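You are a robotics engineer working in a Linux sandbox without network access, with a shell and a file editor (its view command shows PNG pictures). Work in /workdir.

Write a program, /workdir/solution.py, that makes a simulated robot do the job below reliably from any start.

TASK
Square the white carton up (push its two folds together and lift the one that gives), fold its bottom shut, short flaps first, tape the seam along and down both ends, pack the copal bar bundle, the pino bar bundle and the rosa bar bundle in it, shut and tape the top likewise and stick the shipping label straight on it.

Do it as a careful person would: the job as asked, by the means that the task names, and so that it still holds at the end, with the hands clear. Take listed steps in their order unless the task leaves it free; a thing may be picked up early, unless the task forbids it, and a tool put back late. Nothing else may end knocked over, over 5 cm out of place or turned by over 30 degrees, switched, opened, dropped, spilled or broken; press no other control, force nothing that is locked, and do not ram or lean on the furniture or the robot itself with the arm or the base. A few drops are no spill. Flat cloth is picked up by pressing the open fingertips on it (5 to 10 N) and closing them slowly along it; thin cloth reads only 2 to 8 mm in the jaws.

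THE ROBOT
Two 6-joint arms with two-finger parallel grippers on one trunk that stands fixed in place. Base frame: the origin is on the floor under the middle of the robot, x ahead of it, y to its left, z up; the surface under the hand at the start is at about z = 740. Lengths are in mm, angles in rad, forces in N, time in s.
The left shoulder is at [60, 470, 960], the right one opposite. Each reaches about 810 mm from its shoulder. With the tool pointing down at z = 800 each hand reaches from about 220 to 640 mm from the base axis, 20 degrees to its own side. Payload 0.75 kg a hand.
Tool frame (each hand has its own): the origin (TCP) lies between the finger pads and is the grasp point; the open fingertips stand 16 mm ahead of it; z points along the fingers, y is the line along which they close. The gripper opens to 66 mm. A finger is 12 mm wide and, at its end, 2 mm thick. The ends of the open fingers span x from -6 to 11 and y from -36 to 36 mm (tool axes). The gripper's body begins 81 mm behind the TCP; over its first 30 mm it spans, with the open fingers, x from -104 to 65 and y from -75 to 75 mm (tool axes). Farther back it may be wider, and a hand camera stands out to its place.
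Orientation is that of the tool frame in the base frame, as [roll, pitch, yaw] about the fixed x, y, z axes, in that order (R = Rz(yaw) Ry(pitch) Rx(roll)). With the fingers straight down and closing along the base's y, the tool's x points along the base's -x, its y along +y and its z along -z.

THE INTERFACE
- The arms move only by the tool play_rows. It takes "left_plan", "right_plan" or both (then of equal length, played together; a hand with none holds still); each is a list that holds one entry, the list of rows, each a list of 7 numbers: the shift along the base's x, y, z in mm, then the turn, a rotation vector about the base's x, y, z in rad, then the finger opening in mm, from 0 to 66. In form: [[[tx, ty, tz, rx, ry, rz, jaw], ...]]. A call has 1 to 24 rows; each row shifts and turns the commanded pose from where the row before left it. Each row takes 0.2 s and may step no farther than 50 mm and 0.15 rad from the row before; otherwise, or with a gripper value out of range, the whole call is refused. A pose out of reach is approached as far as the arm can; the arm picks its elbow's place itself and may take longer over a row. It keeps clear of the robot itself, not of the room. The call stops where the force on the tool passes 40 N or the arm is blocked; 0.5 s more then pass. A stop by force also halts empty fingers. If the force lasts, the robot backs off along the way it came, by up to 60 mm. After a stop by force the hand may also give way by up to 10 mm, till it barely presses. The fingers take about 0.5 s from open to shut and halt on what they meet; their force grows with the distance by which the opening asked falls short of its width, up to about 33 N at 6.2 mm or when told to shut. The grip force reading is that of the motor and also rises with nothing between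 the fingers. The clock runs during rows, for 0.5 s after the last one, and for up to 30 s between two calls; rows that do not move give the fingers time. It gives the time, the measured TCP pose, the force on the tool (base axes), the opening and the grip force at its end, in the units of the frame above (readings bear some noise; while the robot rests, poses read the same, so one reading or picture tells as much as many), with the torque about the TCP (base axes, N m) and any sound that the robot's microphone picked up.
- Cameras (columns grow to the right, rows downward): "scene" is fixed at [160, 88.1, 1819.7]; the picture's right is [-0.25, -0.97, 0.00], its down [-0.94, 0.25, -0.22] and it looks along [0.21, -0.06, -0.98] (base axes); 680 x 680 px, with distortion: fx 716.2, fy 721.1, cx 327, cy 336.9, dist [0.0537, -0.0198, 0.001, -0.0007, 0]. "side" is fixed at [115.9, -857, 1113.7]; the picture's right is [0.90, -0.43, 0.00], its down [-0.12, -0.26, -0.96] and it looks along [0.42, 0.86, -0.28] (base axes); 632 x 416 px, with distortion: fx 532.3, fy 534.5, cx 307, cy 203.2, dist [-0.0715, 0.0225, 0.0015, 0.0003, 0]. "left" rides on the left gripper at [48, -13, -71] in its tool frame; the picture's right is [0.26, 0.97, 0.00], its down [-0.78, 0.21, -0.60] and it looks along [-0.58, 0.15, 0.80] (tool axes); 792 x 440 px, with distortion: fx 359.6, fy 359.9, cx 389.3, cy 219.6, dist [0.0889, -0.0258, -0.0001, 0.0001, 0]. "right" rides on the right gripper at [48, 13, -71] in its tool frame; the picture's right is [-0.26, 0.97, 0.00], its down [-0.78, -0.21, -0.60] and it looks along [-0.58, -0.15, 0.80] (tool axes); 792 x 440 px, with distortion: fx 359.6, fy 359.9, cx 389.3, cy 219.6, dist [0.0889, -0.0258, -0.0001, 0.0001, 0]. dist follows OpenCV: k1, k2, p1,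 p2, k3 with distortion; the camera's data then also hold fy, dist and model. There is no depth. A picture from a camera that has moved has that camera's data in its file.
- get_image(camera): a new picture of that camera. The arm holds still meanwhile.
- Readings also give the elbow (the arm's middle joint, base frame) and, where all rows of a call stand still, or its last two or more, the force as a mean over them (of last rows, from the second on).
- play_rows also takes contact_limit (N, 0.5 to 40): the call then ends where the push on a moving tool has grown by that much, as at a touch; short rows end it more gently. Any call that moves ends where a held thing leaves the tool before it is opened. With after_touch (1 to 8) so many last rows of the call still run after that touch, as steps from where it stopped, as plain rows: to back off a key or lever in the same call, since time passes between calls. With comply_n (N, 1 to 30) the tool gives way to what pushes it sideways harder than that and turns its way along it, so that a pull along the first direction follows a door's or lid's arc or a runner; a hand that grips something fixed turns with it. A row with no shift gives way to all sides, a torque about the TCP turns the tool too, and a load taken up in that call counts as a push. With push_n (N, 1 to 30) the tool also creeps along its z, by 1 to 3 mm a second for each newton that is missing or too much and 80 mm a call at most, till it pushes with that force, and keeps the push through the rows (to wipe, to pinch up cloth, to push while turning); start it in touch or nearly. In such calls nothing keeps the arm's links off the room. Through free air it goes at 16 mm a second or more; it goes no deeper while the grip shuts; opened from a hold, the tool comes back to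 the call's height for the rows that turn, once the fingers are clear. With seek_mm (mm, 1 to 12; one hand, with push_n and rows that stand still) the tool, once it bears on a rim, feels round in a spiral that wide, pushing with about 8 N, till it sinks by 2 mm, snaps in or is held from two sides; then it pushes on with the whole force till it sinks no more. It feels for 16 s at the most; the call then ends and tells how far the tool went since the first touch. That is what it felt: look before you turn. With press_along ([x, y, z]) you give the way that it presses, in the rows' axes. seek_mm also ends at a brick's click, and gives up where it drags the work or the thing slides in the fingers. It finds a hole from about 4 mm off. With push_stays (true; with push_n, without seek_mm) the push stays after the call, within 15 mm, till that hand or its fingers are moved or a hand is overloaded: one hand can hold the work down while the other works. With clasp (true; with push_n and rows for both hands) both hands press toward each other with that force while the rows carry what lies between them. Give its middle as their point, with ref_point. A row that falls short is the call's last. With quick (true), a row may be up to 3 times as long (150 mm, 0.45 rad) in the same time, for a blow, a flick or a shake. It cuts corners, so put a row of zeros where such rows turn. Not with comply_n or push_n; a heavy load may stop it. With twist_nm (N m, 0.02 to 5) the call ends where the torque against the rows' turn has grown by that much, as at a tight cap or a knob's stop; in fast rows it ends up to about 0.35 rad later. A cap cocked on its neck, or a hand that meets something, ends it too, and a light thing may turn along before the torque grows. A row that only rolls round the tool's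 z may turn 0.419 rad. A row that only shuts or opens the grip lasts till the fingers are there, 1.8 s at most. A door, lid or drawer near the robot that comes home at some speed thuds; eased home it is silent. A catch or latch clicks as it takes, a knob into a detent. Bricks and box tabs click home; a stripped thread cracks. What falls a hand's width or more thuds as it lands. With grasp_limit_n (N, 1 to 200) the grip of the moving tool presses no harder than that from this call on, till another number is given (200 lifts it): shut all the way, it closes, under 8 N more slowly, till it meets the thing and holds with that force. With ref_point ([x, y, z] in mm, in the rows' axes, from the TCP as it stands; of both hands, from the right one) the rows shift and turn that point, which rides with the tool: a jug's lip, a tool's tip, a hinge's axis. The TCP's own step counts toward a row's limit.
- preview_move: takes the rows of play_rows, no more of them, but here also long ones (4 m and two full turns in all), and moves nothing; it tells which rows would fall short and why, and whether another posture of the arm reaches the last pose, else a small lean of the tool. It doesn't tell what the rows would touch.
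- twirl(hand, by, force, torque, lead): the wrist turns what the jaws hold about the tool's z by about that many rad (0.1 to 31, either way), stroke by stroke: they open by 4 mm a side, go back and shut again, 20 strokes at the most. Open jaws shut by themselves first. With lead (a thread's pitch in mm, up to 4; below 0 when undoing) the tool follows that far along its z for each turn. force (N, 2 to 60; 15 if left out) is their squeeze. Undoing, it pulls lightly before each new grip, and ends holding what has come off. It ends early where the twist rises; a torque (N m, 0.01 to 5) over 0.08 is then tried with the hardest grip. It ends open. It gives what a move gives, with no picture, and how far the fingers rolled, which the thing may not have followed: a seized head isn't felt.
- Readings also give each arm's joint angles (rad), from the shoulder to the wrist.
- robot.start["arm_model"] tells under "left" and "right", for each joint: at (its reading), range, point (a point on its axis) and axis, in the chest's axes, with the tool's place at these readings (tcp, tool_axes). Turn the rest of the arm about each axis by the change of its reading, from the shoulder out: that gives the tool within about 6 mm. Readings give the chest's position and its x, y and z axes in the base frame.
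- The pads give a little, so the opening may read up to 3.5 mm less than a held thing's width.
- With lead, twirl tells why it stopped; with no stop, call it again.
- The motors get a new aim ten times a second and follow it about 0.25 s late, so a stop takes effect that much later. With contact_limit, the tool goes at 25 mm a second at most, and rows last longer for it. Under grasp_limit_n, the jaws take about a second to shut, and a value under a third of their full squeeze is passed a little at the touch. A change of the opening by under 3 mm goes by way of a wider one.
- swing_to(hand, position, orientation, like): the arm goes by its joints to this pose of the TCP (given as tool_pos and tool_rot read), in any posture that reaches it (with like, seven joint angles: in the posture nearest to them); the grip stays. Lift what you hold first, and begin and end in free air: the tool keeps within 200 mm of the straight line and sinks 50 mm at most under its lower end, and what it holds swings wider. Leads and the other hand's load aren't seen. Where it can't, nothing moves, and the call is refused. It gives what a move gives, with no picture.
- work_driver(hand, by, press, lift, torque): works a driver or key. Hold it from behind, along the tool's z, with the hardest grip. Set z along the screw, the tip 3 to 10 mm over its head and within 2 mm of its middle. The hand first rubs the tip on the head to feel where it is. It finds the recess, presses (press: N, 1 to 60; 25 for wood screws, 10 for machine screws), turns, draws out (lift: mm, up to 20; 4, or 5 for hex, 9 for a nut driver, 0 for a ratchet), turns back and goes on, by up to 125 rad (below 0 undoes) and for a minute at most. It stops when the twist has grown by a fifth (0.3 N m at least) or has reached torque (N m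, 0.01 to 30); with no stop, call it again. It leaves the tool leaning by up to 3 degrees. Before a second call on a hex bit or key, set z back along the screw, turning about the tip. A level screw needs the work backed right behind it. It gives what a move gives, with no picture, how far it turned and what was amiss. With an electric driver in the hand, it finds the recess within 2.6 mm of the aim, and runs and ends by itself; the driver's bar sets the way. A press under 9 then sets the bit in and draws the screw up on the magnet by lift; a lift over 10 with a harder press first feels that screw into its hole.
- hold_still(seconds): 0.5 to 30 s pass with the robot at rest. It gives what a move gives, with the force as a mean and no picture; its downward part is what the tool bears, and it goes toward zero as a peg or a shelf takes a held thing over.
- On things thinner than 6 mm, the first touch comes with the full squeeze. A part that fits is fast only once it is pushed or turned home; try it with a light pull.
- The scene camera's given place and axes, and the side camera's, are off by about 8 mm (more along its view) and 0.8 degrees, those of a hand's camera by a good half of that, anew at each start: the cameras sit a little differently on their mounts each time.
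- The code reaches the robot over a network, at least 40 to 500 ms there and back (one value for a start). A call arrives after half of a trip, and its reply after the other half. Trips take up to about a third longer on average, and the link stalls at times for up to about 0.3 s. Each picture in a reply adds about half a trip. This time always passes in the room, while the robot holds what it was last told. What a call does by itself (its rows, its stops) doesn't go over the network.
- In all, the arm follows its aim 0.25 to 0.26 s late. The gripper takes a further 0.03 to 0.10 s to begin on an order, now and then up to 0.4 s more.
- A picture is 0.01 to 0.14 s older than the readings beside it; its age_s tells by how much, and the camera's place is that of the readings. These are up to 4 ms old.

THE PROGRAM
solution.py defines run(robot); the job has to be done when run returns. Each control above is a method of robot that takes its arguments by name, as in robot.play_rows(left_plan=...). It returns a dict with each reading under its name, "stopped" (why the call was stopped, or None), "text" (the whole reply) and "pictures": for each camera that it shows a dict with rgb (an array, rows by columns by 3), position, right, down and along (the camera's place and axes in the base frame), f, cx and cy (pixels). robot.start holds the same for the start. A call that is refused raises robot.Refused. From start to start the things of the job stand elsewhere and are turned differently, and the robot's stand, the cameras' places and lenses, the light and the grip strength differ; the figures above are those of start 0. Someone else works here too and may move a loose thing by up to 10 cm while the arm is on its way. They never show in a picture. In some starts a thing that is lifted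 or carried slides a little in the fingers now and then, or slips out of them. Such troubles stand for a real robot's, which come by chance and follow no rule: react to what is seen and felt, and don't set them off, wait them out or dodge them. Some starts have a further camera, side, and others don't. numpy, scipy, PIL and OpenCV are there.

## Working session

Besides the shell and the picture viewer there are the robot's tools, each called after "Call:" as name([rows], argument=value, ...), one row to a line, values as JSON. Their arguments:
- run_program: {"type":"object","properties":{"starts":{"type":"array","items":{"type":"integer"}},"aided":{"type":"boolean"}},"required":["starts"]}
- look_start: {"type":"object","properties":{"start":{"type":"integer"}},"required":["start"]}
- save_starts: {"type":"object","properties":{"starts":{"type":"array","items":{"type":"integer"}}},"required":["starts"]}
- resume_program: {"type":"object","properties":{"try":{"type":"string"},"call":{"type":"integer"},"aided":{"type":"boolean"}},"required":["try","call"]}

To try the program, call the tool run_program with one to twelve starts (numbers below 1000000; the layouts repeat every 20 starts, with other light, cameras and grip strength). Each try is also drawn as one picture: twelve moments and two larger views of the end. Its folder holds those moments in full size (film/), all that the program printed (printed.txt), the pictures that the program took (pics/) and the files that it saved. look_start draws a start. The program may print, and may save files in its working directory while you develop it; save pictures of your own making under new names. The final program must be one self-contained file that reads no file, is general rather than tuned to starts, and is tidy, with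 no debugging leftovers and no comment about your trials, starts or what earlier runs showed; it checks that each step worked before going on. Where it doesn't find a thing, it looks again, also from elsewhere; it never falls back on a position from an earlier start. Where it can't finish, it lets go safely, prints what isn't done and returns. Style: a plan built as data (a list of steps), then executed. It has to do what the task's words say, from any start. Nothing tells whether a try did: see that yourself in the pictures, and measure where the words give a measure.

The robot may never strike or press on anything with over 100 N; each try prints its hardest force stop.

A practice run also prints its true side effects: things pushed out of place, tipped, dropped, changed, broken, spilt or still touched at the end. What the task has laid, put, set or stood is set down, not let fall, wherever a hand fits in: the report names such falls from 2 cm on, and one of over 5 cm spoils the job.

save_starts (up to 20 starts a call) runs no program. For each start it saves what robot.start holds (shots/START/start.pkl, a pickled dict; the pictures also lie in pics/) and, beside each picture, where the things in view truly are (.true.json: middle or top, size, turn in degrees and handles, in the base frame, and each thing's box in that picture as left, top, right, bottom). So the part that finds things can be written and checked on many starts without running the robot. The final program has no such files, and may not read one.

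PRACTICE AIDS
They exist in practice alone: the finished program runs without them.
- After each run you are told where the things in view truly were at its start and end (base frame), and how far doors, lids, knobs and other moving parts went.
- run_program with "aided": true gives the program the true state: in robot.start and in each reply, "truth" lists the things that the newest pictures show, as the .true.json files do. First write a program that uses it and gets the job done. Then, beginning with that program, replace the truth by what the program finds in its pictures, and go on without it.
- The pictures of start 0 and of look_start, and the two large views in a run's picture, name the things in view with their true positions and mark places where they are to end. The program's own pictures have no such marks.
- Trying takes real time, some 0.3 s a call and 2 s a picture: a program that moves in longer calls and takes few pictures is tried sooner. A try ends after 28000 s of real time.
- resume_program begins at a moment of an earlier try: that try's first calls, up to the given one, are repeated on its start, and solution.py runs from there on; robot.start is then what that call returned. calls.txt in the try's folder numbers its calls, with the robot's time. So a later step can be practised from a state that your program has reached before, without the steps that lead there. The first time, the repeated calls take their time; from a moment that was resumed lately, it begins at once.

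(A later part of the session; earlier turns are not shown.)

```bash
cd /workdir/dev && cat src/40_things.py src/45_sight.py src/50_start.py
```

```text
# ---------------------------------------------------------------- the things

PALE = "card wrap pino rosa"


@functools.lru_cache(64)
def grid_of(parts, step):
    return np.concatenate([part.points(step) for part in parts])


class Thing:
    """Something made of parts. Marks are level patches of colour by which it is first spotted."""

    parts = marks = ()
    yaws = range(-180, 180, 5)
    spread = 10, 10, 1.5, 0, 0, 4   # how far it may be shifted and turned from where it is expected
    height = 0                      # of its origin, as it lies on the bench at first

    def __init__(self, name, p=None, R=np.eye(3)):
        self.name, self.p, self.R = name, Z * (TABLE + self.height) if p is None else p, R

    def blocks(self):
        return [part.moved(self.p, self.R) for part in self.parts]

    def firm_blocks(self):
        return self.blocks()

    def points(self, step=20):
        return self.p + grid_of(self.parts, step) @ self.R.T

    @property
    def yaw(self):
        return yaw_of(self.R[:, 0])

    @property
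    def foot(self):
        return vec(*self.p[:2], TABLE)

    @property
    def place(self):
        return vec(*self.foot[:2], self.yaw)

    def placed(self, x, y, yaw):
        return changed(self, p=vec(x, y, TABLE + self.height), R=level(yaw))

    def shifted(self, shift):
        return changed(self, p=self.p + shift)

    def sliding(self, place):
        """Its states on a straight way to a place."""
        return [self.placed(*step) for step in np.linspace(self.place, place, 6)[1:]]

    def nudged(self, x, axes):
        return changed(self, p=self.p + axes @ x[:3], R=spin(axes @ np.radians(x[3:6])) @ self.R)

    def grip(self, tip, R):
        """A place of the fingertips and a turn of the tool, in the thing's own axes."""
        return (tip - self.p) @ self.R, self.R.T @ R

    def gripped(self, grip, off=NO_PUSH, **way):
        """The way at which a hand has that grip on it, or is off it by a shift."""
        return Way(tip=self.p + self.R @ grip[0] + off, R=self.R @ grip[1], **way)

    def brought(self, grip, **way):
        """The way at which a hand with that grip has brought it here."""
        return self.gripped(grip, leaves=self, **way)

    def held(self, tip, tool, grip):
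        """The thing, where it is in that grip with the fingertips there and the tool turned so."""
        R = tool @ grip[1].T
        return changed(self, p=tip - R @ grip[0], R=R)


class Bundle(Thing):
    yaws = range(-90, 90, 4)
    parts = Block((0, 0, 12.5), (86.5, 17, 12), PALE + " copal"),

    @property
    def marks(self):
        return Block((0, 0, 20), (83, 13, 0), PALE + " copal"), Block((0, 0, 20), (20, 13, 0), self.name)


class Label(Thing):
    """Its x points from the edge that overhangs the feeder to the far edge."""

    parts = Block((0, 0, 0), (45, 30, 0.1), "card"),


class Feeder(Thing):
    outlet = vec(-38, 0, 75)
    parts = Block((4.5, 0, 37), (54, 59, 37), "slate black"), Label.parts[0].moved(outlet, np.eye(3))
    marks = (Block((30, 0, 75), (24, 55, 0), "slate"), Block((-20, 46, 75), (25, 10, 0), "slate"),
             Block((-20, -46, 75), (25, 10, 0), "slate"), Block(outlet, (41, 26, 0), "card"))

    @property
    def label(self):
        return Label("label", self.p + self.R @ self.outlet, self.R)


class Leaflet(Thing):
    yaws = range(-40, 41, 3)
    parts = Block((-21, 0, 132.5), (1, 210, 151), "card", turn(Y, 30)),
    marks = (Block((-80, 0, 0), (15, 205, 0), PALE),
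             Block((-80, 228, 0), (16, 12, 0), "bench"), Block((-80, -228, 0), (16, 12, 0), "bench"))


class Gun(Thing):
    """The tape gun. Its x runs along the handle to the head, its z along the roll's axle."""

    height = 27
    home = None                                  # its place at first
    hold = vec(46, 0, -17), leaning(X, 49, Z)    # the grip in which it hangs
    roller = vec(235, -34, 0)
    parts = (Block((5, 0, 0), (63, 10.5, 16), "red"), Drum((130, 26.5, 0), (53, 53, 26), "tape"),
             Drum((130, 26.5, 26), (37, 37, 1), "red"), Drum(roller, (12, 12, 27), "black slate tape"))
    marks = (Block((5, 0, 40), (58, 9, 0), "red"), Drum((130, 26.5, 53), (33, 33, 0), "red"),
             Drum((130, 26.5, 53), (50, 50, 0), "red tape"))


CARD = 3.6
LENGTH, WIDTH, FLAP = 210.0, 130.0, 65.0                  # inner sizes
END, SIDE = LENGTH / 2 + CARD / 2, WIDTH / 2 + CARD / 2   # from the middle to the middle of a wall
LONG_CREASE, SHORT_CREASE = 48.0, 44.0                    # from the middle to the flaps' creases
BOTTOM, TOP = 0, 1
LONG, SHORT = slice(0, 4, 2), slice(1, 4, 2)


@functools.lru_cache(64)
def carton_parts(opened, folds):
    """The four walls, the four bottom flaps and the four top flaps."""
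    reach = WIDTH * vec(cos(opened), 0, sin(opened))
    left, right = vec(-LENGTH, 0, -WIDTH) / 2, vec(LENGTH, 0, -WIDTH) / 2
    corners = left, right, right + reach, left + reach, left
    walls, flaps = [], ([], [])
    for i, (a, b) in enumerate(zip(corners, corners[1:])):
        half, along = norm(b - a) / 2, unit(b - a)
        inward, crease = vec(-along[2], 0, along[0]), (LONG_CREASE, SHORT_CREASE)[i % 2]
        middle = (a + b - inward * CARD) / 2
        walls.append(Block(middle, (half, crease, CARD / 2), PALE, vec(along, Y, inward).T))
        for end, out in enumerate((-Y, Y)):
            c, s = cos(folds[4 * end + i]), sin(folds[4 * end + i])
            axes = vec(along, out * c + inward * s, inward * c - out * s)
            flaps[end].append(Block(middle + out * crease + axes[1] * FLAP / 2,
                                    (half - 3, FLAP / 2, CARD / 2), PALE, axes.T))
    return *walls, *flaps[BOTTOM], *flaps[TOP]


class Carton(Thing):
    """Its x runs along it, y from bottom to top, z from the front wall to the back wall."""

    yaws = range(-150, -9, 3)
    height = WIDTH / 2 + CARD   # its origin is the middle that it has when square
    opened = 2.0                # angle between the front wall and the end walls
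    flaps = np.zeros((2, 4))    # folded inward, by end and wall

    @property
    def parts(self):
        return carton_parts(self.opened, tuple(self.flaps.flat))

    def firm_blocks(self):
        return self.folded(LONG, -150).blocks()

    @property
    def marks(self):
        if self.opened < 45:
            return Block((WIDTH / 2, 0, 10), (165, 108, 0), "card"),
        return Block((0, 0, 45), (END, SIDE if self.stands else 110, 0), PALE + " tape"),

    @property
    def spread(self):
        if self.stands:
            return 10, 10, 1.5, 1, 1, 4, 2, *[1.5 if self.folds.min() > 80 else 8] * 4
        return 10, 10, 1, 0, 0, 4, 1 + self.opened / 20

    @property
    def stands(self):
        return abs(self.R[2, 1]) > 0.7

    @property
    def upper(self):
        return TOP if self.R[2, 1] > 0 else BOTTOM

    @property
    def folds(self):
        return self.flaps[self.upper]

    @property
    def rim(self):
        """Height of the upper long creases over the bench."""
        return 2 * LONG_CREASE + (CARD / 2 if self.upper == TOP else FLAP)

    @property
    def yaw(self):
        """Heading of the long axis, toward the robot's right."""
        return wrap(super().yaw + 70, 180) - 70

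    @property
    def foot(self):
        middle = self.p + self.stands * self.R[:, 0] * WIDTH / 2 * cos(self.opened)
        return vec(*middle[:2], TABLE)

    @property
    def axes(self):
        """The foot, the long axis and the level axis across it, which points away from the robot."""
        return self.foot, heading(self.yaw), heading(self.yaw + 90)

    def wall(self, outward):
        """The number of the wall that faces that way."""
        return int(np.argmax(vec(-Z, X, Z, -X) @ (outward @ self.R)))

    def fold(self, outward):
        """How far the upper flap of that wall is folded in."""
        return self.folds[self.wall(outward)]

    def on_flap(self, outward, angle, radius):
        """A point on the upper flap of that wall, were it folded so far, and the normal of its outer face."""
        wall = self.blocks()[self.wall(outward)]
        hinge = vec(*wall.p[:2], TABLE + self.rim - LONG_CREASE + wall.half[1])
        outward = heading(yaw_of(-wall.R[:, 2]))
        return hinge + radius * (Z * cos(angle) - outward * sin(angle)), outward * cos(angle) + Z * sin(angle)

    def placed(self, x, y, yaw):
        R = level(yaw - self.yaw)
        return changed(self, p=vec(x, y, TABLE) + R @ (self.p - self.foot), R=R @ self.R)

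    def rolled(self, x, y, swivel, roll, lift=0):
        """Rolled about its long axis and turned about the upright, with its lowest edge lift over the bench."""
        carton = changed(self, p=vec(x, y, 0), R=level(swivel) @ turn(self.axes[1], roll) @ self.R)
        return carton.shifted(Z * (TABLE + lift - carton.points(1000)[:, 2].min()))

    def folded(self, which, angle):
        flaps = self.flaps.copy()
        flaps[self.upper, which] = angle
        return changed(self, flaps=flaps)

    def nudged(self, x, axes):
        carton = self.folded(slice(4), self.folds + x[7:11])
        return changed(Thing.nudged(carton, x, axes), opened=self.opened + x[6])


# ---------------------------------------------------------------- seeing

CELL = 4.0
BENCH_GRID = np.stack(np.meshgrid(np.arange(100, 900, CELL), np.arange(-820, 560, CELL), TABLE,
                                  indexing="ij"), -1)[:, :, 0]


def white_of(views):
    """The colour in which a camera shows white card; if that is overexposed, the bench tells it."""
    points = BENCH_GRID[50:160:2, 90:280:2]
    pixels = 1.0 + np.concatenate([v.rgb[tuple(v.pixels(points[v.shows(points)]).astype(int))] for v in views])
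    brownest = np.argsort(pixels[:, 0] / pixels[:, 2])[int(0.65 * len(pixels)):int(0.9 * len(pixels))]
    white = np.median(pixels[brownest], 0) / (0.57, 0.46, 0.363)
    card = pixels[norm(pixels / white - 1) < 0.2]
    return np.median(card, 0) if len(card) > 200 and white.max() < 245 else white


def evidence(views, points, paints, screens=()):
    """From 1 where all the views show the points in those colours to -1 where they show others."""
    votes, weights = 0, 0.02
    for view in views:
        weight = view.shows(points, screens) * unit(view.p - points)[..., 2] ** 2
        votes = votes + weight * (2 * view.painted(points, paints) - 1)
        weights = weights + weight
    return votes / weights


def sightings(thing, views, others, within=2000):
    """Yield the thing, placed where its marks and a rim of bare bench fit the views best, then next best."""
    marks = thing.marks
    cells = int(max(norm(mark.p[:2]) + norm(mark.half) for mark in marks) / CELL) + 6
    near = np.abs(BENCH_GRID - thing.foot) < within + cells * CELL
    grid = BENCH_GRID[near[:, 0, 0]][:, near[0, :, 1]]
    taken = np.any([block.distance(grid) < 12 for block in others], 0)
    maps = [np.where(taken, -float(paints != "bench"), evidence(views, grid + Z * height, paints, others))
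            for height, paints in [(mark.p[2], mark.paints) for mark in marks] + [(0, "bench")]]
    patch = np.stack(np.mgrid[-cells:cells + 1, -cells:cells + 1, :1], -1)[:, :, 0] * CELL
    scores = []
    for yaw in thing.yaws:
        gaps = [mark.distance(patch @ level(yaw) + Z * mark.p[2]) for mark in marks]
        shapes = [gap < 1 for gap in gaps] + [np.abs(np.min(gaps, 0) - 14) < 6]
        *inside, rim = (cv2.filter2D(m, -1, shape / shape.sum(), borderType=cv2.BORDER_CONSTANT)
                        for m, shape in zip(maps, shapes))
        scores.append(np.mean(inside, 0) + np.min(inside, 0) + rim)
    scores = vec(scores)
    for _ in range(4):
        k, i, j = np.unravel_index(scores.argmax(), scores.shape)
        yield thing.placed(*grid[i, j, :2], thing.yaws[k])
        scores[:, norm(grid - grid[i, j]) < 60] = -np.inf


def outline_profiles(parts, view, others, reach):
    """Look across the parts' outline, wherever the view shows it, for edges within reach.

    Gives for each point its part, its place in that part, the direction across the outline,
    the offsets that were looked at, how much like an edge each is, and the size of a pixel.
    """
    rows = vec([[i, *row] for i, part in enumerate(parts) for row in part.outline((view.p - part.p) @ part.R)])
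    index, local = rows[:, 0].astype(int), rows[:, 1:4]
    points = on_parts(parts, index, local)
    out = unit(np.cross(on_parts(parts, index, local + rows[:, 4:]) - points, points - view.p))
    out *= np.sign(((points - on_parts(parts, index, 0 * local)) * out).sum(1))[:, None]
    depth, rays = norm(points - view.p), unit(points + 2.5 * out - view.p)
    seen = view.shows(points, others)
    for i, part in enumerate(parts):
        alike = vec([15 if other.paints == part.paints else -8 for other in parts])
        seen &= (index == i) | (part.depth(view.p, rays) > depth + alike[index])
    index, local, points, out, pixel = (a[seen] for a in (index, local, points, out, depth / view.K[0, 0]))
    step = np.maximum(0.8 * pixel, reach / 22)
    offsets = np.outer(step, np.arange(-24, 25))
    line = points[:, None] + offsets[..., None] * out[:, None]
    colour, own = view.colours(line), view.painted(line, "")
    for paints in {part.paints for part in parts}:
        some = np.isin(index, [i for i, part in enumerate(parts) if part.paints == paints])
        own[some] = view.painted(line[some], paints)
    change = norm(colour[:, 4:-2] - colour[:, 2:-4]) + 1e-6
    peak = (change / ndimage.maximum_filter1d(change, 7, axis=1)) ** 6
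    edge = peak * change**2 / (change**2 + 0.08**2) * own[:, :-6] * np.where(own[:, 6:], 0.4, 1)
    return index, local, out, offsets[:, 3:-3], edge, pixel


def on_parts(parts, index, local):
    p, R = vec([part.p for part in parts]), vec([part.R for part in parts])
    return p[index] + np.einsum("nij,nj->ni", R[index], local)


def outline_edges(thing, views, others, reach):
    parts = thing.blocks()
    return [np.concatenate(column) for column in zip(*(outline_profiles(parts, v, others, reach) for v in views))]


def support(thing, views, others):
    """The share of the thing's outline along which the views show an edge."""
    *_, offsets, edge, pixel = outline_edges(thing, views, others, 0)
    return ((edge * (np.abs(offsets) < 1.5 + pixel[:, None])).max(1) > 0.2).sum() / (len(edge) + 8)


def fit(thing, views, others, spread, axes=np.eye(3), reaches=(24, 12, 6, 4)):
    """The thing, nudged till its outline lies on the edges in the views.

    spread tells how far its shift (3), turn (3) and shape (5) may be off.
    """
    spread = np.pad(vec(spread), (0, 11 - len(spread)))
    freedoms = np.diag(spread)[spread > 0]
    x = np.zeros(len(freedoms))
    for reach in reaches:
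        index, local, out, offsets, edge, pixel = outline_edges(thing.nudged(x @ freedoms, axes), views, others, reach)
        here, *moved = (on_parts(thing.nudged(y @ freedoms, axes).blocks(), index, local)
                        for y in (x, *(x + 0.01 * np.eye(len(x)))))
        J = np.stack([((points - here) * out).sum(1) / 0.01 for points in moved], 1)
        dx = 0 * x
        for blur in reach * np.geomspace(0.6, 0.25, 8):
            variance = blur**2 + 0.5 * pixel**2
            odds = edge * np.exp(-(offsets - (J @ dx)[:, None]) ** 2 / (2 * variance[:, None])) + 1e-9
            weight = 0.3 * odds.sum(1) / (odds.sum(1) + 0.6) / variance
            found = (odds * offsets).sum(1) / odds.sum(1)
            dx = np.linalg.solve(J.T @ (J * weight[:, None]) + np.eye(len(x)), J.T @ (weight * found) - x)
        x += dx
    return thing.nudged(x @ freedoms, axes)


def recognise(guesses, views, others, doubted=0):
    """The first guess that fits the views, fitted; the first few are doubted, unless they fit very well."""
    found, most = None, 0.52
    for count, guess in enumerate(guesses):
        thing = fit(guess, views, others, guess.spread)
        share = support(thing, views, others)
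        if share > most:
            found, most = thing, share + 0.03
        if found and (share > 0.8 or count >= doubted):
            break
    return found


@Motion("look at the bench", (210, 270, 150, 340, 430, 550), (1070, 1020), (0, -40, 40, -90))
def viewing(rig, arm, target, swivel, distance, height, roll):
    p = vec(*(target - level(swivel * arm.side) @ arm.toward(target) * distance)[:2], height)
    yield {arm: [Way(p, gaze(arm, p, target, roll), 66, hop=True)]}


def gaze(arm, p, target, roll):
    """The tool rotation at p that shows the target in the hand's camera, beside the fingers."""
    R = frame(target - p, -Z) @ turn(Z, roll * arm.side)
    return R @ frame(vec(-0.35, 0.09 * arm.side, 0.93), X).T


def overview(rig, target, swivel=0, free=None):
    """Pictures of a place from the fixed cameras and from the free hands, which go to see it."""
    arms = free or rig.arms
    rig.go({arm: viewing.plan(rig, arm, target, swivel)[0][arm] for arm in arms})
    return rig.glance(*arms)


def locate(rig, name, views=None, free=None):
    """Find the named thing in these views, or else in new ones from here and there; give the views."""
    def looks():
        if views:
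            yield views, 120
        gathered = []
        for swivel, within in (0, 160), (-30, 2000), (25, 2000):
            gathered += overview(rig, thing.p, swivel, free)
            yield gathered, within

    thing, others = rig.things[name], rig.blocks(name)
    for some, within in looks():
        found = recognise(itertools.chain([thing], sightings(thing, some, others, within)), some, others, 1)
        if found:
            rig.note(found)
            return some
    raise Trouble(f"the {name} is not to be seen")


def grip_on(rig, arm, name, grip, spread, watching):
    """How the hand truly holds the named thing, which it should have in that grip; None if that is not seen."""
    views, others = rig.glance(*watching), rig.blocks(name)
    thing = rig.things[name].held(arm.tip, arm.pose[1], grip)
    thing = fit(thing, views, others, spread, thing.R)
    return thing.grip(arm.tip, arm.pose[1]) if support(thing, views, others) > 0.4 else None



# ---------------------------------------------------------------- steps: getting ready

BUNDLES = "copal", "pino", "rosa"
BENCH_MIDDLE = vec(560, -110, 780)
LOOKOUTS = ((460, 160, 1080, 30), (260, 320, 1000, -10), (260, 140, 1100, -170),
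            (340, 240, 1020, -100), (450, 300, 950, -120), (280, 480, 960, -40))


def check(good, complaint):
    if not good:
        raise Trouble(complaint)


def approach(rig, name, motion, *arguments, free=None):
    """Go to where a motion begins and look at the named thing again; give the motion's other phases."""
    for _ in range(4):
        before, variant = rig.things[name], motion.variant(rig, *arguments)
        first = next(motion.phases(rig, *arguments, *variant))
        rig.go(first)
        locate(rig, name, rig.glance(*first), free)
        if norm(rig.things[name].points(1000) - before.points(1000)).max() < 18:
            first, *rest = motion.phases(rig, *arguments, *variant)
            rig.go({arm: [changed(route[-1], hop=False)] for arm, route in first.items()})
            return rest
    raise Trouble(f"the {name} does not stay in its place")


def calibrate(rig):
    """Look at the bench from several postures and find the errors of joints and cameras."""
    rig.album = []
    for arm in rig.arms:
        rig.swing(arm, vec(380, 200 * arm.side - 40, 1060), DOWN)
    for x, y, z, roll in LOOKOUTS:
        places = {arm: vec(x, y * arm.side - 40, z) for arm in rig.arms}
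        rig.travel({arm: Way(p, gaze(arm, p, BENCH_MIDDLE, roll), 66) for arm, p in places.items()})
        rig.call("hold_still", seconds=0.5)
        rig.album += [rig.look(arm.name) for arm in rig.arms]
    rig.park(*rig.arms)
    rig.album += rig.glance()
    goals = [arm.ik(*arm.goal) - arm.offsets for arm in rig.arms]
    rig.camera_errors, miss = fit_errors(rig.album, rig.arms)
    for arm, q in zip(rig.arms, goals):
        arm.goal = arm.fk(q + arm.offsets)
    check(miss < 0.002, "the pictures do not agree")


def survey(rig):
    """Find the things on the bench, and the bench's height and extent."""
    views = rig.album + [rig.look(arm.name) for arm in rig.arms]
    rig.whites = {name: white_of([v for v in views if v.name == name]) for name in rig.camera_errors}
    views = [view.develop(rig.whites[view.name]) for view in views]
    rig.things, heights = {}, []
    for thing in Gun("gun"), Feeder("feeder"), Carton("carton"), Leaflet("leaflet"), *map(Bundle, BUNDLES):
        others, doubted = rig.blocks(), 0 if thing.name in BUNDLES else 3   # the bundles have one outline
        found = recognise(sightings(thing, views, others), views, others, doubted)
        for y in -150, 150, -400:
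            if not found:
                views += overview(rig, vec(480, y, TABLE))
                found = recognise(sightings(thing, views, others), views, others, doubted)
        check(found or thing.name == "leaflet", f"the {thing.name} is not to be seen")
        if found:
            heights.append(fit(rig.note(found), views, others, (3, 3, 6), reaches=(8, 4)).p[2] - thing.p[2])
    shift = -Z * np.median(heights)
    rig.shift_origin(shift)
    for view in views:
        view.p = view.p + shift
    for name, thing in rig.things.items():
        thing = changed(thing, p=thing.foot + Z * thing.height)
        rig.note(fit(thing, views, rig.blocks(name), (3, 3, 0, 0, 0, 1), reaches=(6, 4)))
    rig.things["gun"].home = rig.things["gun"].place
    rig.bare = evidence(views, BENCH_GRID, "bench", rig.blocks()) > 0
```

```bash
cd /workdir/dev && cat src/55_bundles.py src/60_carton.py
```

```text
# ---------------------------------------------------------------- steps: the bundles

WORK_AREA = Block((330, -250, TABLE), (190, 370, 200))   # what both hands reach, with room for them
FLOOR = 2 * CARD
SLOTS = dict(zip(BUNDLES, (-1, 1, 0)))                   # near side, far side, middle


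def lowering(arm, states, grip):
    """Phases that take a bundle through the states, let go of it and go back."""
    yield {arm: [state.brought(grip, speed=100) for state in states] + [stay()]}
    yield {arm: [stay(4, jaw=38)] + [state.gripped(grip, speed=100) for state in states[-2::-1]]}


@Motion("move a bundle", (10, 20, 28), (0, 20, -20), (0, 180), (10, 30, -5), touches=("carton",))
def fetching(rig, name, states, lean, along, about, draw):
    bundle = rig.things[name]
    bundle = changed(bundle, R=bundle.R @ level(about))
    grip = vec(along, 0, 13.5), leaning(X, lean, -X)
    raised = bundle.shifted(32 * Z - draw * bundle.R[:, 0] * bundle.R[0, 0])
    yield {rig.left: [bundle.gripped(grip, 100 * Z, jaw=48, hop=True)]}
    yield {rig.left: [bundle.gripped(grip, speed=100), stay(2), stay(4, jaw=0)]}
    yield {rig.left: [raised.brought(grip, speed=80), raised.shifted(Z * (states[0].p - raised.p)).brought(grip),
                      states[0].brought(grip, hop=True)]}
    yield from lowering(rig.left, states, grip)


def move_bundle(rig, name, states):
    arm = rig.left

    def go_holding(phase):
        rig.go(phase)
        check(20 < arm.width < 40, f"the {name} bundle is not in the hand")

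    take, carry, *_ = approach(rig, name, fetching, name, states)
    go_holding(take)
    go_holding(carry)
    meant = states[0].grip(carry[arm][-1].tip, carry[arm][-1].R)
    seen = grip_on(rig, arm, name, meant, (8, 0, 3, 0, 6), [arm]) or meant
    lower, leave = lowering(arm, states, (seen[0], meant[1]))
    go_holding(lower)
    rig.go(leave)


def make_room(rig, name):
    """Lay a bundle aside if it lies where the carton is to be worked on."""
    def states(place):
        return [bundle.placed(*place).shifted(Z * up) for up in (40, 10, 0.5)]

    def margin(place, enough):
        there = bundle.placed(*place)
        points = there.points()
        if WORK_AREA.distance(points).min() < 0 or not rig.is_bare(there.p + (points - there.p) * 1.15):
            return -np.inf
        gap = clearance(there, rig.blocks(name)) - 18
        return gap if gap <= enough else min(gap, fetching.room(rig, name, states(place), enough=enough))

    if WORK_AREA.distance(rig.things[name].points()).min() > -3:
        return
    locate(rig, name, rig.glance())
    bundle = rig.things[name]
    places = sorted(itertools.product(range(280, 660, 20), range(140, 480, 15), (0, -25, 25, -50, -90)),
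                    key=lambda place: norm(place[:2] - bundle.p[:2]) + abs(place[2]) / 2)
    move_bundle(rig, name, states(choose("lay a bundle aside", margin, places)))
    rig.go({rig.left: [Way(by=70 * Z)]})
    locate(rig, name, rig.glance(rig.left))
    check(WORK_AREA.distance(rig.things[name].points()).min() > -12, f"the {name} bundle is still in the way")


def slot(rig, name):
    """The states of a bundle on its way down into the carton; at the sides it leans, for the hand's sake."""
    (foot, u, n), side = rig.carton.axes, SLOTS[name]
    bundle = changed(rig.things[name], R=turn(u, 11 * side) @ frame(Z, u))
    return [changed(bundle, p=foot + n * side * out + Z * (FLOOR + 1.3 + 3 * abs(side) + up))
            for out, up in ((18, 180), (27, 25), (30, 0))]


def pack(rig, name):
    rig.park(rig.right)
    move_bundle(rig, name, slot(rig, name))
    check(norm(rig.left.pose[0] - rig.left.goal[0]) < 10, "the hand is caught in the carton")
    del rig.things[name]
    locate(rig, "carton", rig.glance(rig.left))


@Motion("part the bundles", (10, 20, 28), touches=("carton",))
def parting(rig, lean):
    foot, u, _ = rig.carton.axes
    yield {rig.left: [Way(tip=foot + 200 * Z, R=leaning(u, lean, -u), jaw=0, hop=True), Way(tip=foot + 45 * Z),
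                      Way(tip=foot + 14 * Z, speed=60), *(stay(jaw=jaw) for jaw in range(16, 53, 6)), stay(3)]}
    yield {rig.left: [stay(2, jaw=20), Way(tip=foot + 200 * Z)]}


def part_bundles(rig):
    """Push the first two bundles to the walls, so that the third can lie between them."""
    spread, leave = parting.plan(rig)
    rig.go(spread)
    width = rig.left.width
    rig.go(leave)
    check(width > 44, "the bundles do not part")
    locate(rig, "carton", rig.glance(rig.left))


# ---------------------------------------------------------------- steps: handling the carton

@Motion("drag the flat carton", (25, 38, 47), (25, 10, 38), (0, 45, -45, 85, -85), (190, 130))
def dragging(rig, place, arms, left_tilt, right_tilt, across, along):
    def at(arm, carton, up=0, **way):
        foot, u, n = carton.axes
        spot = u * WIDTH / 2 if len(arms) == 1 else u * (-90 if arm is rig.left else along) + n * across
        tip = foot + spot + Z * (FLOOR + 1 + up)
        return Way(tip=tip, R=leaning(arm.toward(tip), left_tilt if arm is rig.left else right_tilt, -Z), **way)

    start, path = rig.carton, rig.carton.sliding(place)
    yield {arm: [at(arm, start, 90, jaw=0, hop=True)] for arm in arms}
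    yield {arm: [at(arm, start, 8), at(arm, start, push=-10 * Z, rows=3),
                 *(at(arm, carton, push=-10 * Z, speed=60, leaves=carton) for carton in path), stay(),
                 at(arm, path[-1], 10, rows=2), at(arm, path[-1], 90)] for arm in arms}


def by_flap(start, path, turned, shift, tilt, sense):
    """One hand's routes over an upper flap, onto it, and with it along a path; turned tells which flap."""
    def at(carton, up=0, **way):
        point, normal = carton.on_flap(heading(carton.yaw + turned), bent, 46)
        along = unit(np.cross(Z, normal))
        return Way(tip=point + along * shift + Z * up, R=leaning(along, tilt, along * sense), **way)

    bent = np.clip(start.fold(heading(start.yaw + turned)), -15, 15)
    return ([at(start, 70, jaw=44, hop=True)], [at(start, speed=80), stay(), stay(3, jaw=0)],
            [*(at(carton, 7, speed=100, leaves=carton) for carton in (start, *path)),
             at(path[-1], rows=2), stay(3, jaw=30), at(path[-1], 50, speed=100)])


@Motion("carry the carton by a long flap", (0, 20, -20, 35, -35), (1, -1))
def taking_over(rig, place, tilt, sense):
    for route in by_flap(rig.carton, rig.carton.sliding(place), -90, -60, tilt, sense):
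        yield {rig.left: route}


@Motion("carry the carton by its short flaps", (35, 45, 20), (0, 20, 35, -20), (1, -1), (1, -1))
def carrying(rig, place, left_tilt, right_tilt, left_sense, right_sense):
    start, skew = rig.carton, np.clip(rig.carton.opened - 90, -22, 22)
    path = changed(start, opened=90).sliding(place)
    path += [changed(start, opened=90 - skew).placed(*place)] * int(abs(skew)) + path[-1:]
    for routes in zip(by_flap(start, path, 180, -20, left_tilt, left_sense),
                      by_flap(start, path, 0, -20, right_tilt, right_sense)):
        yield dict(zip(rig.arms, routes))


@Motion("slide the carton", (33, 40), (43, 35, 25))
def clasping(rig, place, left_tilt, right_tilt):
    def route(arm, tilt, sense, edge, jaw):
        inward = u * arm.side
        R = leaning(inward, tilt, Z * sense)

        def at(carton, gap, force=0, up=0, **way):
            grip = start.grip(foot + Z * (start.rim - 60) - inward * (END + CARD / 2 + gap) - R[:, 0] * edge, R)
            return carton.gripped(grip, Z * up, jaw=jaw, push=carton.axes[1] * arm.side * force, **way)

        return [at(start, 35, up=85, hop=True), at(start, 10), at(start, 0, 10, speed=15), stay(),
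                *(at(carton, 0, 10, 3, speed=80, leaves=carton) for carton in path),
                at(path[-1], 12, speed=40), at(path[-1], 45, up=100)]

    start, (foot, u, _), path = rig.carton, rig.carton.axes, rig.carton.sliding(place)
    yield {rig.left: route(rig.left, left_tilt, -1, -6, 0), rig.right: route(rig.right, right_tilt, 1, 11, 50)}


# As the carton opens: the angle, the right hand's push along and down, the left hand's, and the speed.
OPENING = ((5, 24, -2, 24, 5, 25), (10, 31, -2, 31, 5, 14), (20, 15, -2, 15, 5, 40), (32, 10, -2, 10, 5, 40),
           (45, 9, 0, 9, 4, 50), (60, 8, 2, 8, 4, 50), (72, 7, 8, 6, 4, 50), (85, 6, 20, 2, 4, 50))
OVERFOLD = (98, 3, 18), (110, 1, 15), (122, 0, 12), (134, 0, 11)


@Motion("square the carton", (33, 40, 26), (25, 20, 30), (-15, 10))
def squaring(rig, left_tilt, right_tilt, across):
    carton, (left, right), (foot, u, n) = rig.carton, rig.arms, rig.carton.axes
    stop = foot + n * across - u * (LENGTH / 2 + 2)
    hinge = foot + n * across + u * (LENGTH / 2 + 2) + Z

    def fold(angle):
        return hinge + WIDTH * (u * cos(angle) + Z * sin(angle))

    def lifting(angle, along, down, speed=50):
        return Way(tip=fold(angle), push=-u * along - Z * down, speed=speed, leaves=changed(carton, opened=angle))

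    start, stages = fold(carton.opened), [stage for stage in OPENING if stage[0] > carton.opened] or OPENING[-1:]
    yield {left: [Way(tip=stop - 8 * u + 90 * Z, R=leaning(u, left_tilt, -n), jaw=0, hop=True)],
           right: [Way(tip=start + 8 * u + 90 * Z, R=leaning(-u, right_tilt, -n), jaw=0, hop=True)]}
    yield {left: [Way(tip=stop - 8 * u + 16 * Z), Way(by=-12 * Z, rows=3)],
           right: [Way(tip=start + 8 * u + 10.5 * Z), Way(by=-12 * Z)]}
    yield {left: [Way(tip=stop - 8 * u + 0.7 * Z), Way(tip=stop + 2 * u + 0.7 * Z, speed=15), stay(),
                  Way(tip=stop, push=u * stages[0][3] - 5 * Z, rows=5),
                  *(Way(push=u * along - Z * down) for *_, along, down, _ in stages)],
           right: [Way(tip=start + 8 * u, speed=15), Way(tip=start - 2 * u), stay(),
                   Way(tip=start, push=-u * stages[0][1]), *(lifting(*stage[:3], stage[5]) for stage in stages)]}
    yield {left: [Way(by=35 * Z - 12 * u), Way(by=130 * Z - 110 * u)]}
    yield {right: [*(lifting(*stage) for stage in OVERFOLD), stay(42),
                   lifting(120, 0, 8), lifting(105, 0, 5), lifting(97, 0, 0),
                   Way(by=8 * u + 25 * Z, speed=60, leaves=changed(carton, opened=88))]}


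def square_up(rig):
    """Push the folds together, lift the one that gives, and overfold so that the carton stays square."""
    if rig.carton.opened < 80:
        down, lift, *overfold = approach(rig, "carton", squaring)
        rig.go(down)
        if rig.carton.opened < 8:
            for arm, height in rig.feel_down().items():
                lift[arm] = [way if way.tip is None else changed(way, tip=way.tip + Z * height) for way in lift[arm]]
        rig.go(lift, *overfold)
        locate(rig, "carton")
    check(rig.carton.opened > 80, "the carton is not square")


@Motion("stand the carton up", (35, 28, 42), (0, -15, 15, -30, 30), (0, 25, -25), (0, -30, 30))
def upending(rig, place, slant, swivel, ahead, aside):
    start = changed(rig.carton, opened=max(rig.carton.opened, 80))
    grip = start.parts[5].p + (0, -9.5, -4), frame(vec(0, sin(slant), -cos(slant)), -Y)
    shift = place + (ahead, aside, swivel - 180) - start.place
    path = [start.rolled(*(start.p[:2] + t * shift[:2]), t * shift[2], -90 * t, 1 + 4 * t) for t in fractions(10)]
    before, after = (carton.R @ grip[1][:, 2] for carton in (start, path[-1]))
    yield {rig.right: [start.gripped(grip, 70 * Z - 75 * before, jaw=36, hop=True)]}
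    yield {rig.right: [start.gripped(grip, -75 * before), start.gripped(grip, speed=90), stay(), stay(3, jaw=0),
                       *(carton.brought(grip) for carton in path), path[-1].shifted(-5 * Z).brought(grip),
                       stay(3, jaw=30), path[-1].gripped(grip, 10 * Z - 60 * after), Way(by=50 * Z)]}


def stand_up(rig):
    """Take the squared carton by a short bottom flap and stand it on its top flaps."""
    if not rig.carton.stands:
        rig.park(rig.left)
        place = TAPING.best_place(rig.supposing(rig.carton.rolled(0, 0, 180, -90)))
        rig.go(*approach(rig, "carton", upending, place))
        locate(rig, "carton")
    check(rig.carton.stands and rig.carton.upper == BOTTOM, "the carton does not stand bottom up")


@Motion("turn the carton over", (0, -15, 15, -30), (26, 32), (-1, 1))
def turning(rig, swivel, slope, side):
    start, (left, right), (foot, u, n) = rig.carton, rig.arms, rig.carton.axes
    lid = foot + Z * (start.rim + 7)

    def grip(dip=0):
        return start.grip(foot + 86 * u + side * SIDE * n + 20 * Z, leaning(-u, 90 - slope + dip, -Z))

    path = {t: start.rolled(*start.p[:2], swivel * t, 180 * side * t, 2 + 4 * t) for t in fractions(20)}
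    end = path[1].shifted(-6 * Z)
    yield {left: [Way(tip=lid + 30 * Z, R=leaning(heading(-70), 35, -Z), jaw=0, hop=True)],
           right: [start.gripped(grip(), 50 * u + 80 * Z, jaw=26, hop=True), start.gripped(grip(), 50 * u + 40 * Z)]}
    yield {left: [Way(tip=lid + 2 * Z), Way(tip=lid - 2 * Z, push=-20 * Z, rows=3)],
           right: [start.gripped(grip(), 45 * u), stay(), start.gripped(grip(), 25 * u, speed=30),
                   start.gripped(grip(), push=-4 * u, speed=30), stay(), stay(3, jaw=0)]}
    yield {left: [Way(by=30 * Z), Way(by=80 * Z + 160 * Y)]}
    yield {right: [*(carton.brought(grip(75 * max(t - 0.8, 0))) for t, carton in path.items()), end.brought(grip(15))]}
    yield {right: [stay(3, jaw=16), Way(by=30 * Z + 8 * u, speed=80),
                   Way(by=70 * Z + 10 * u, R=end.gripped(grip(35)).R, speed=80)]}


def turn_over(rig):
    """Roll the carton over by a top flap; the left hand takes it over before the right lets go."""
    if rig.carton.upper == BOTTOM:
        *roll, let_go = approach(rig, "carton", turning)
        rig.go(*roll)
        take, carry = approach(rig, "carton", taking_over, PACKING.best_place(rig), free=[rig.left])
        rig.go(take, let_go, {rig.right: [Way(by=60 * Z - 50 * rig.right.toward(rig.right.tip))]}, carry)
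        locate(rig, "carton")
    check(rig.carton.stands and rig.carton.upper == TOP, "the carton does not stand top up")
```

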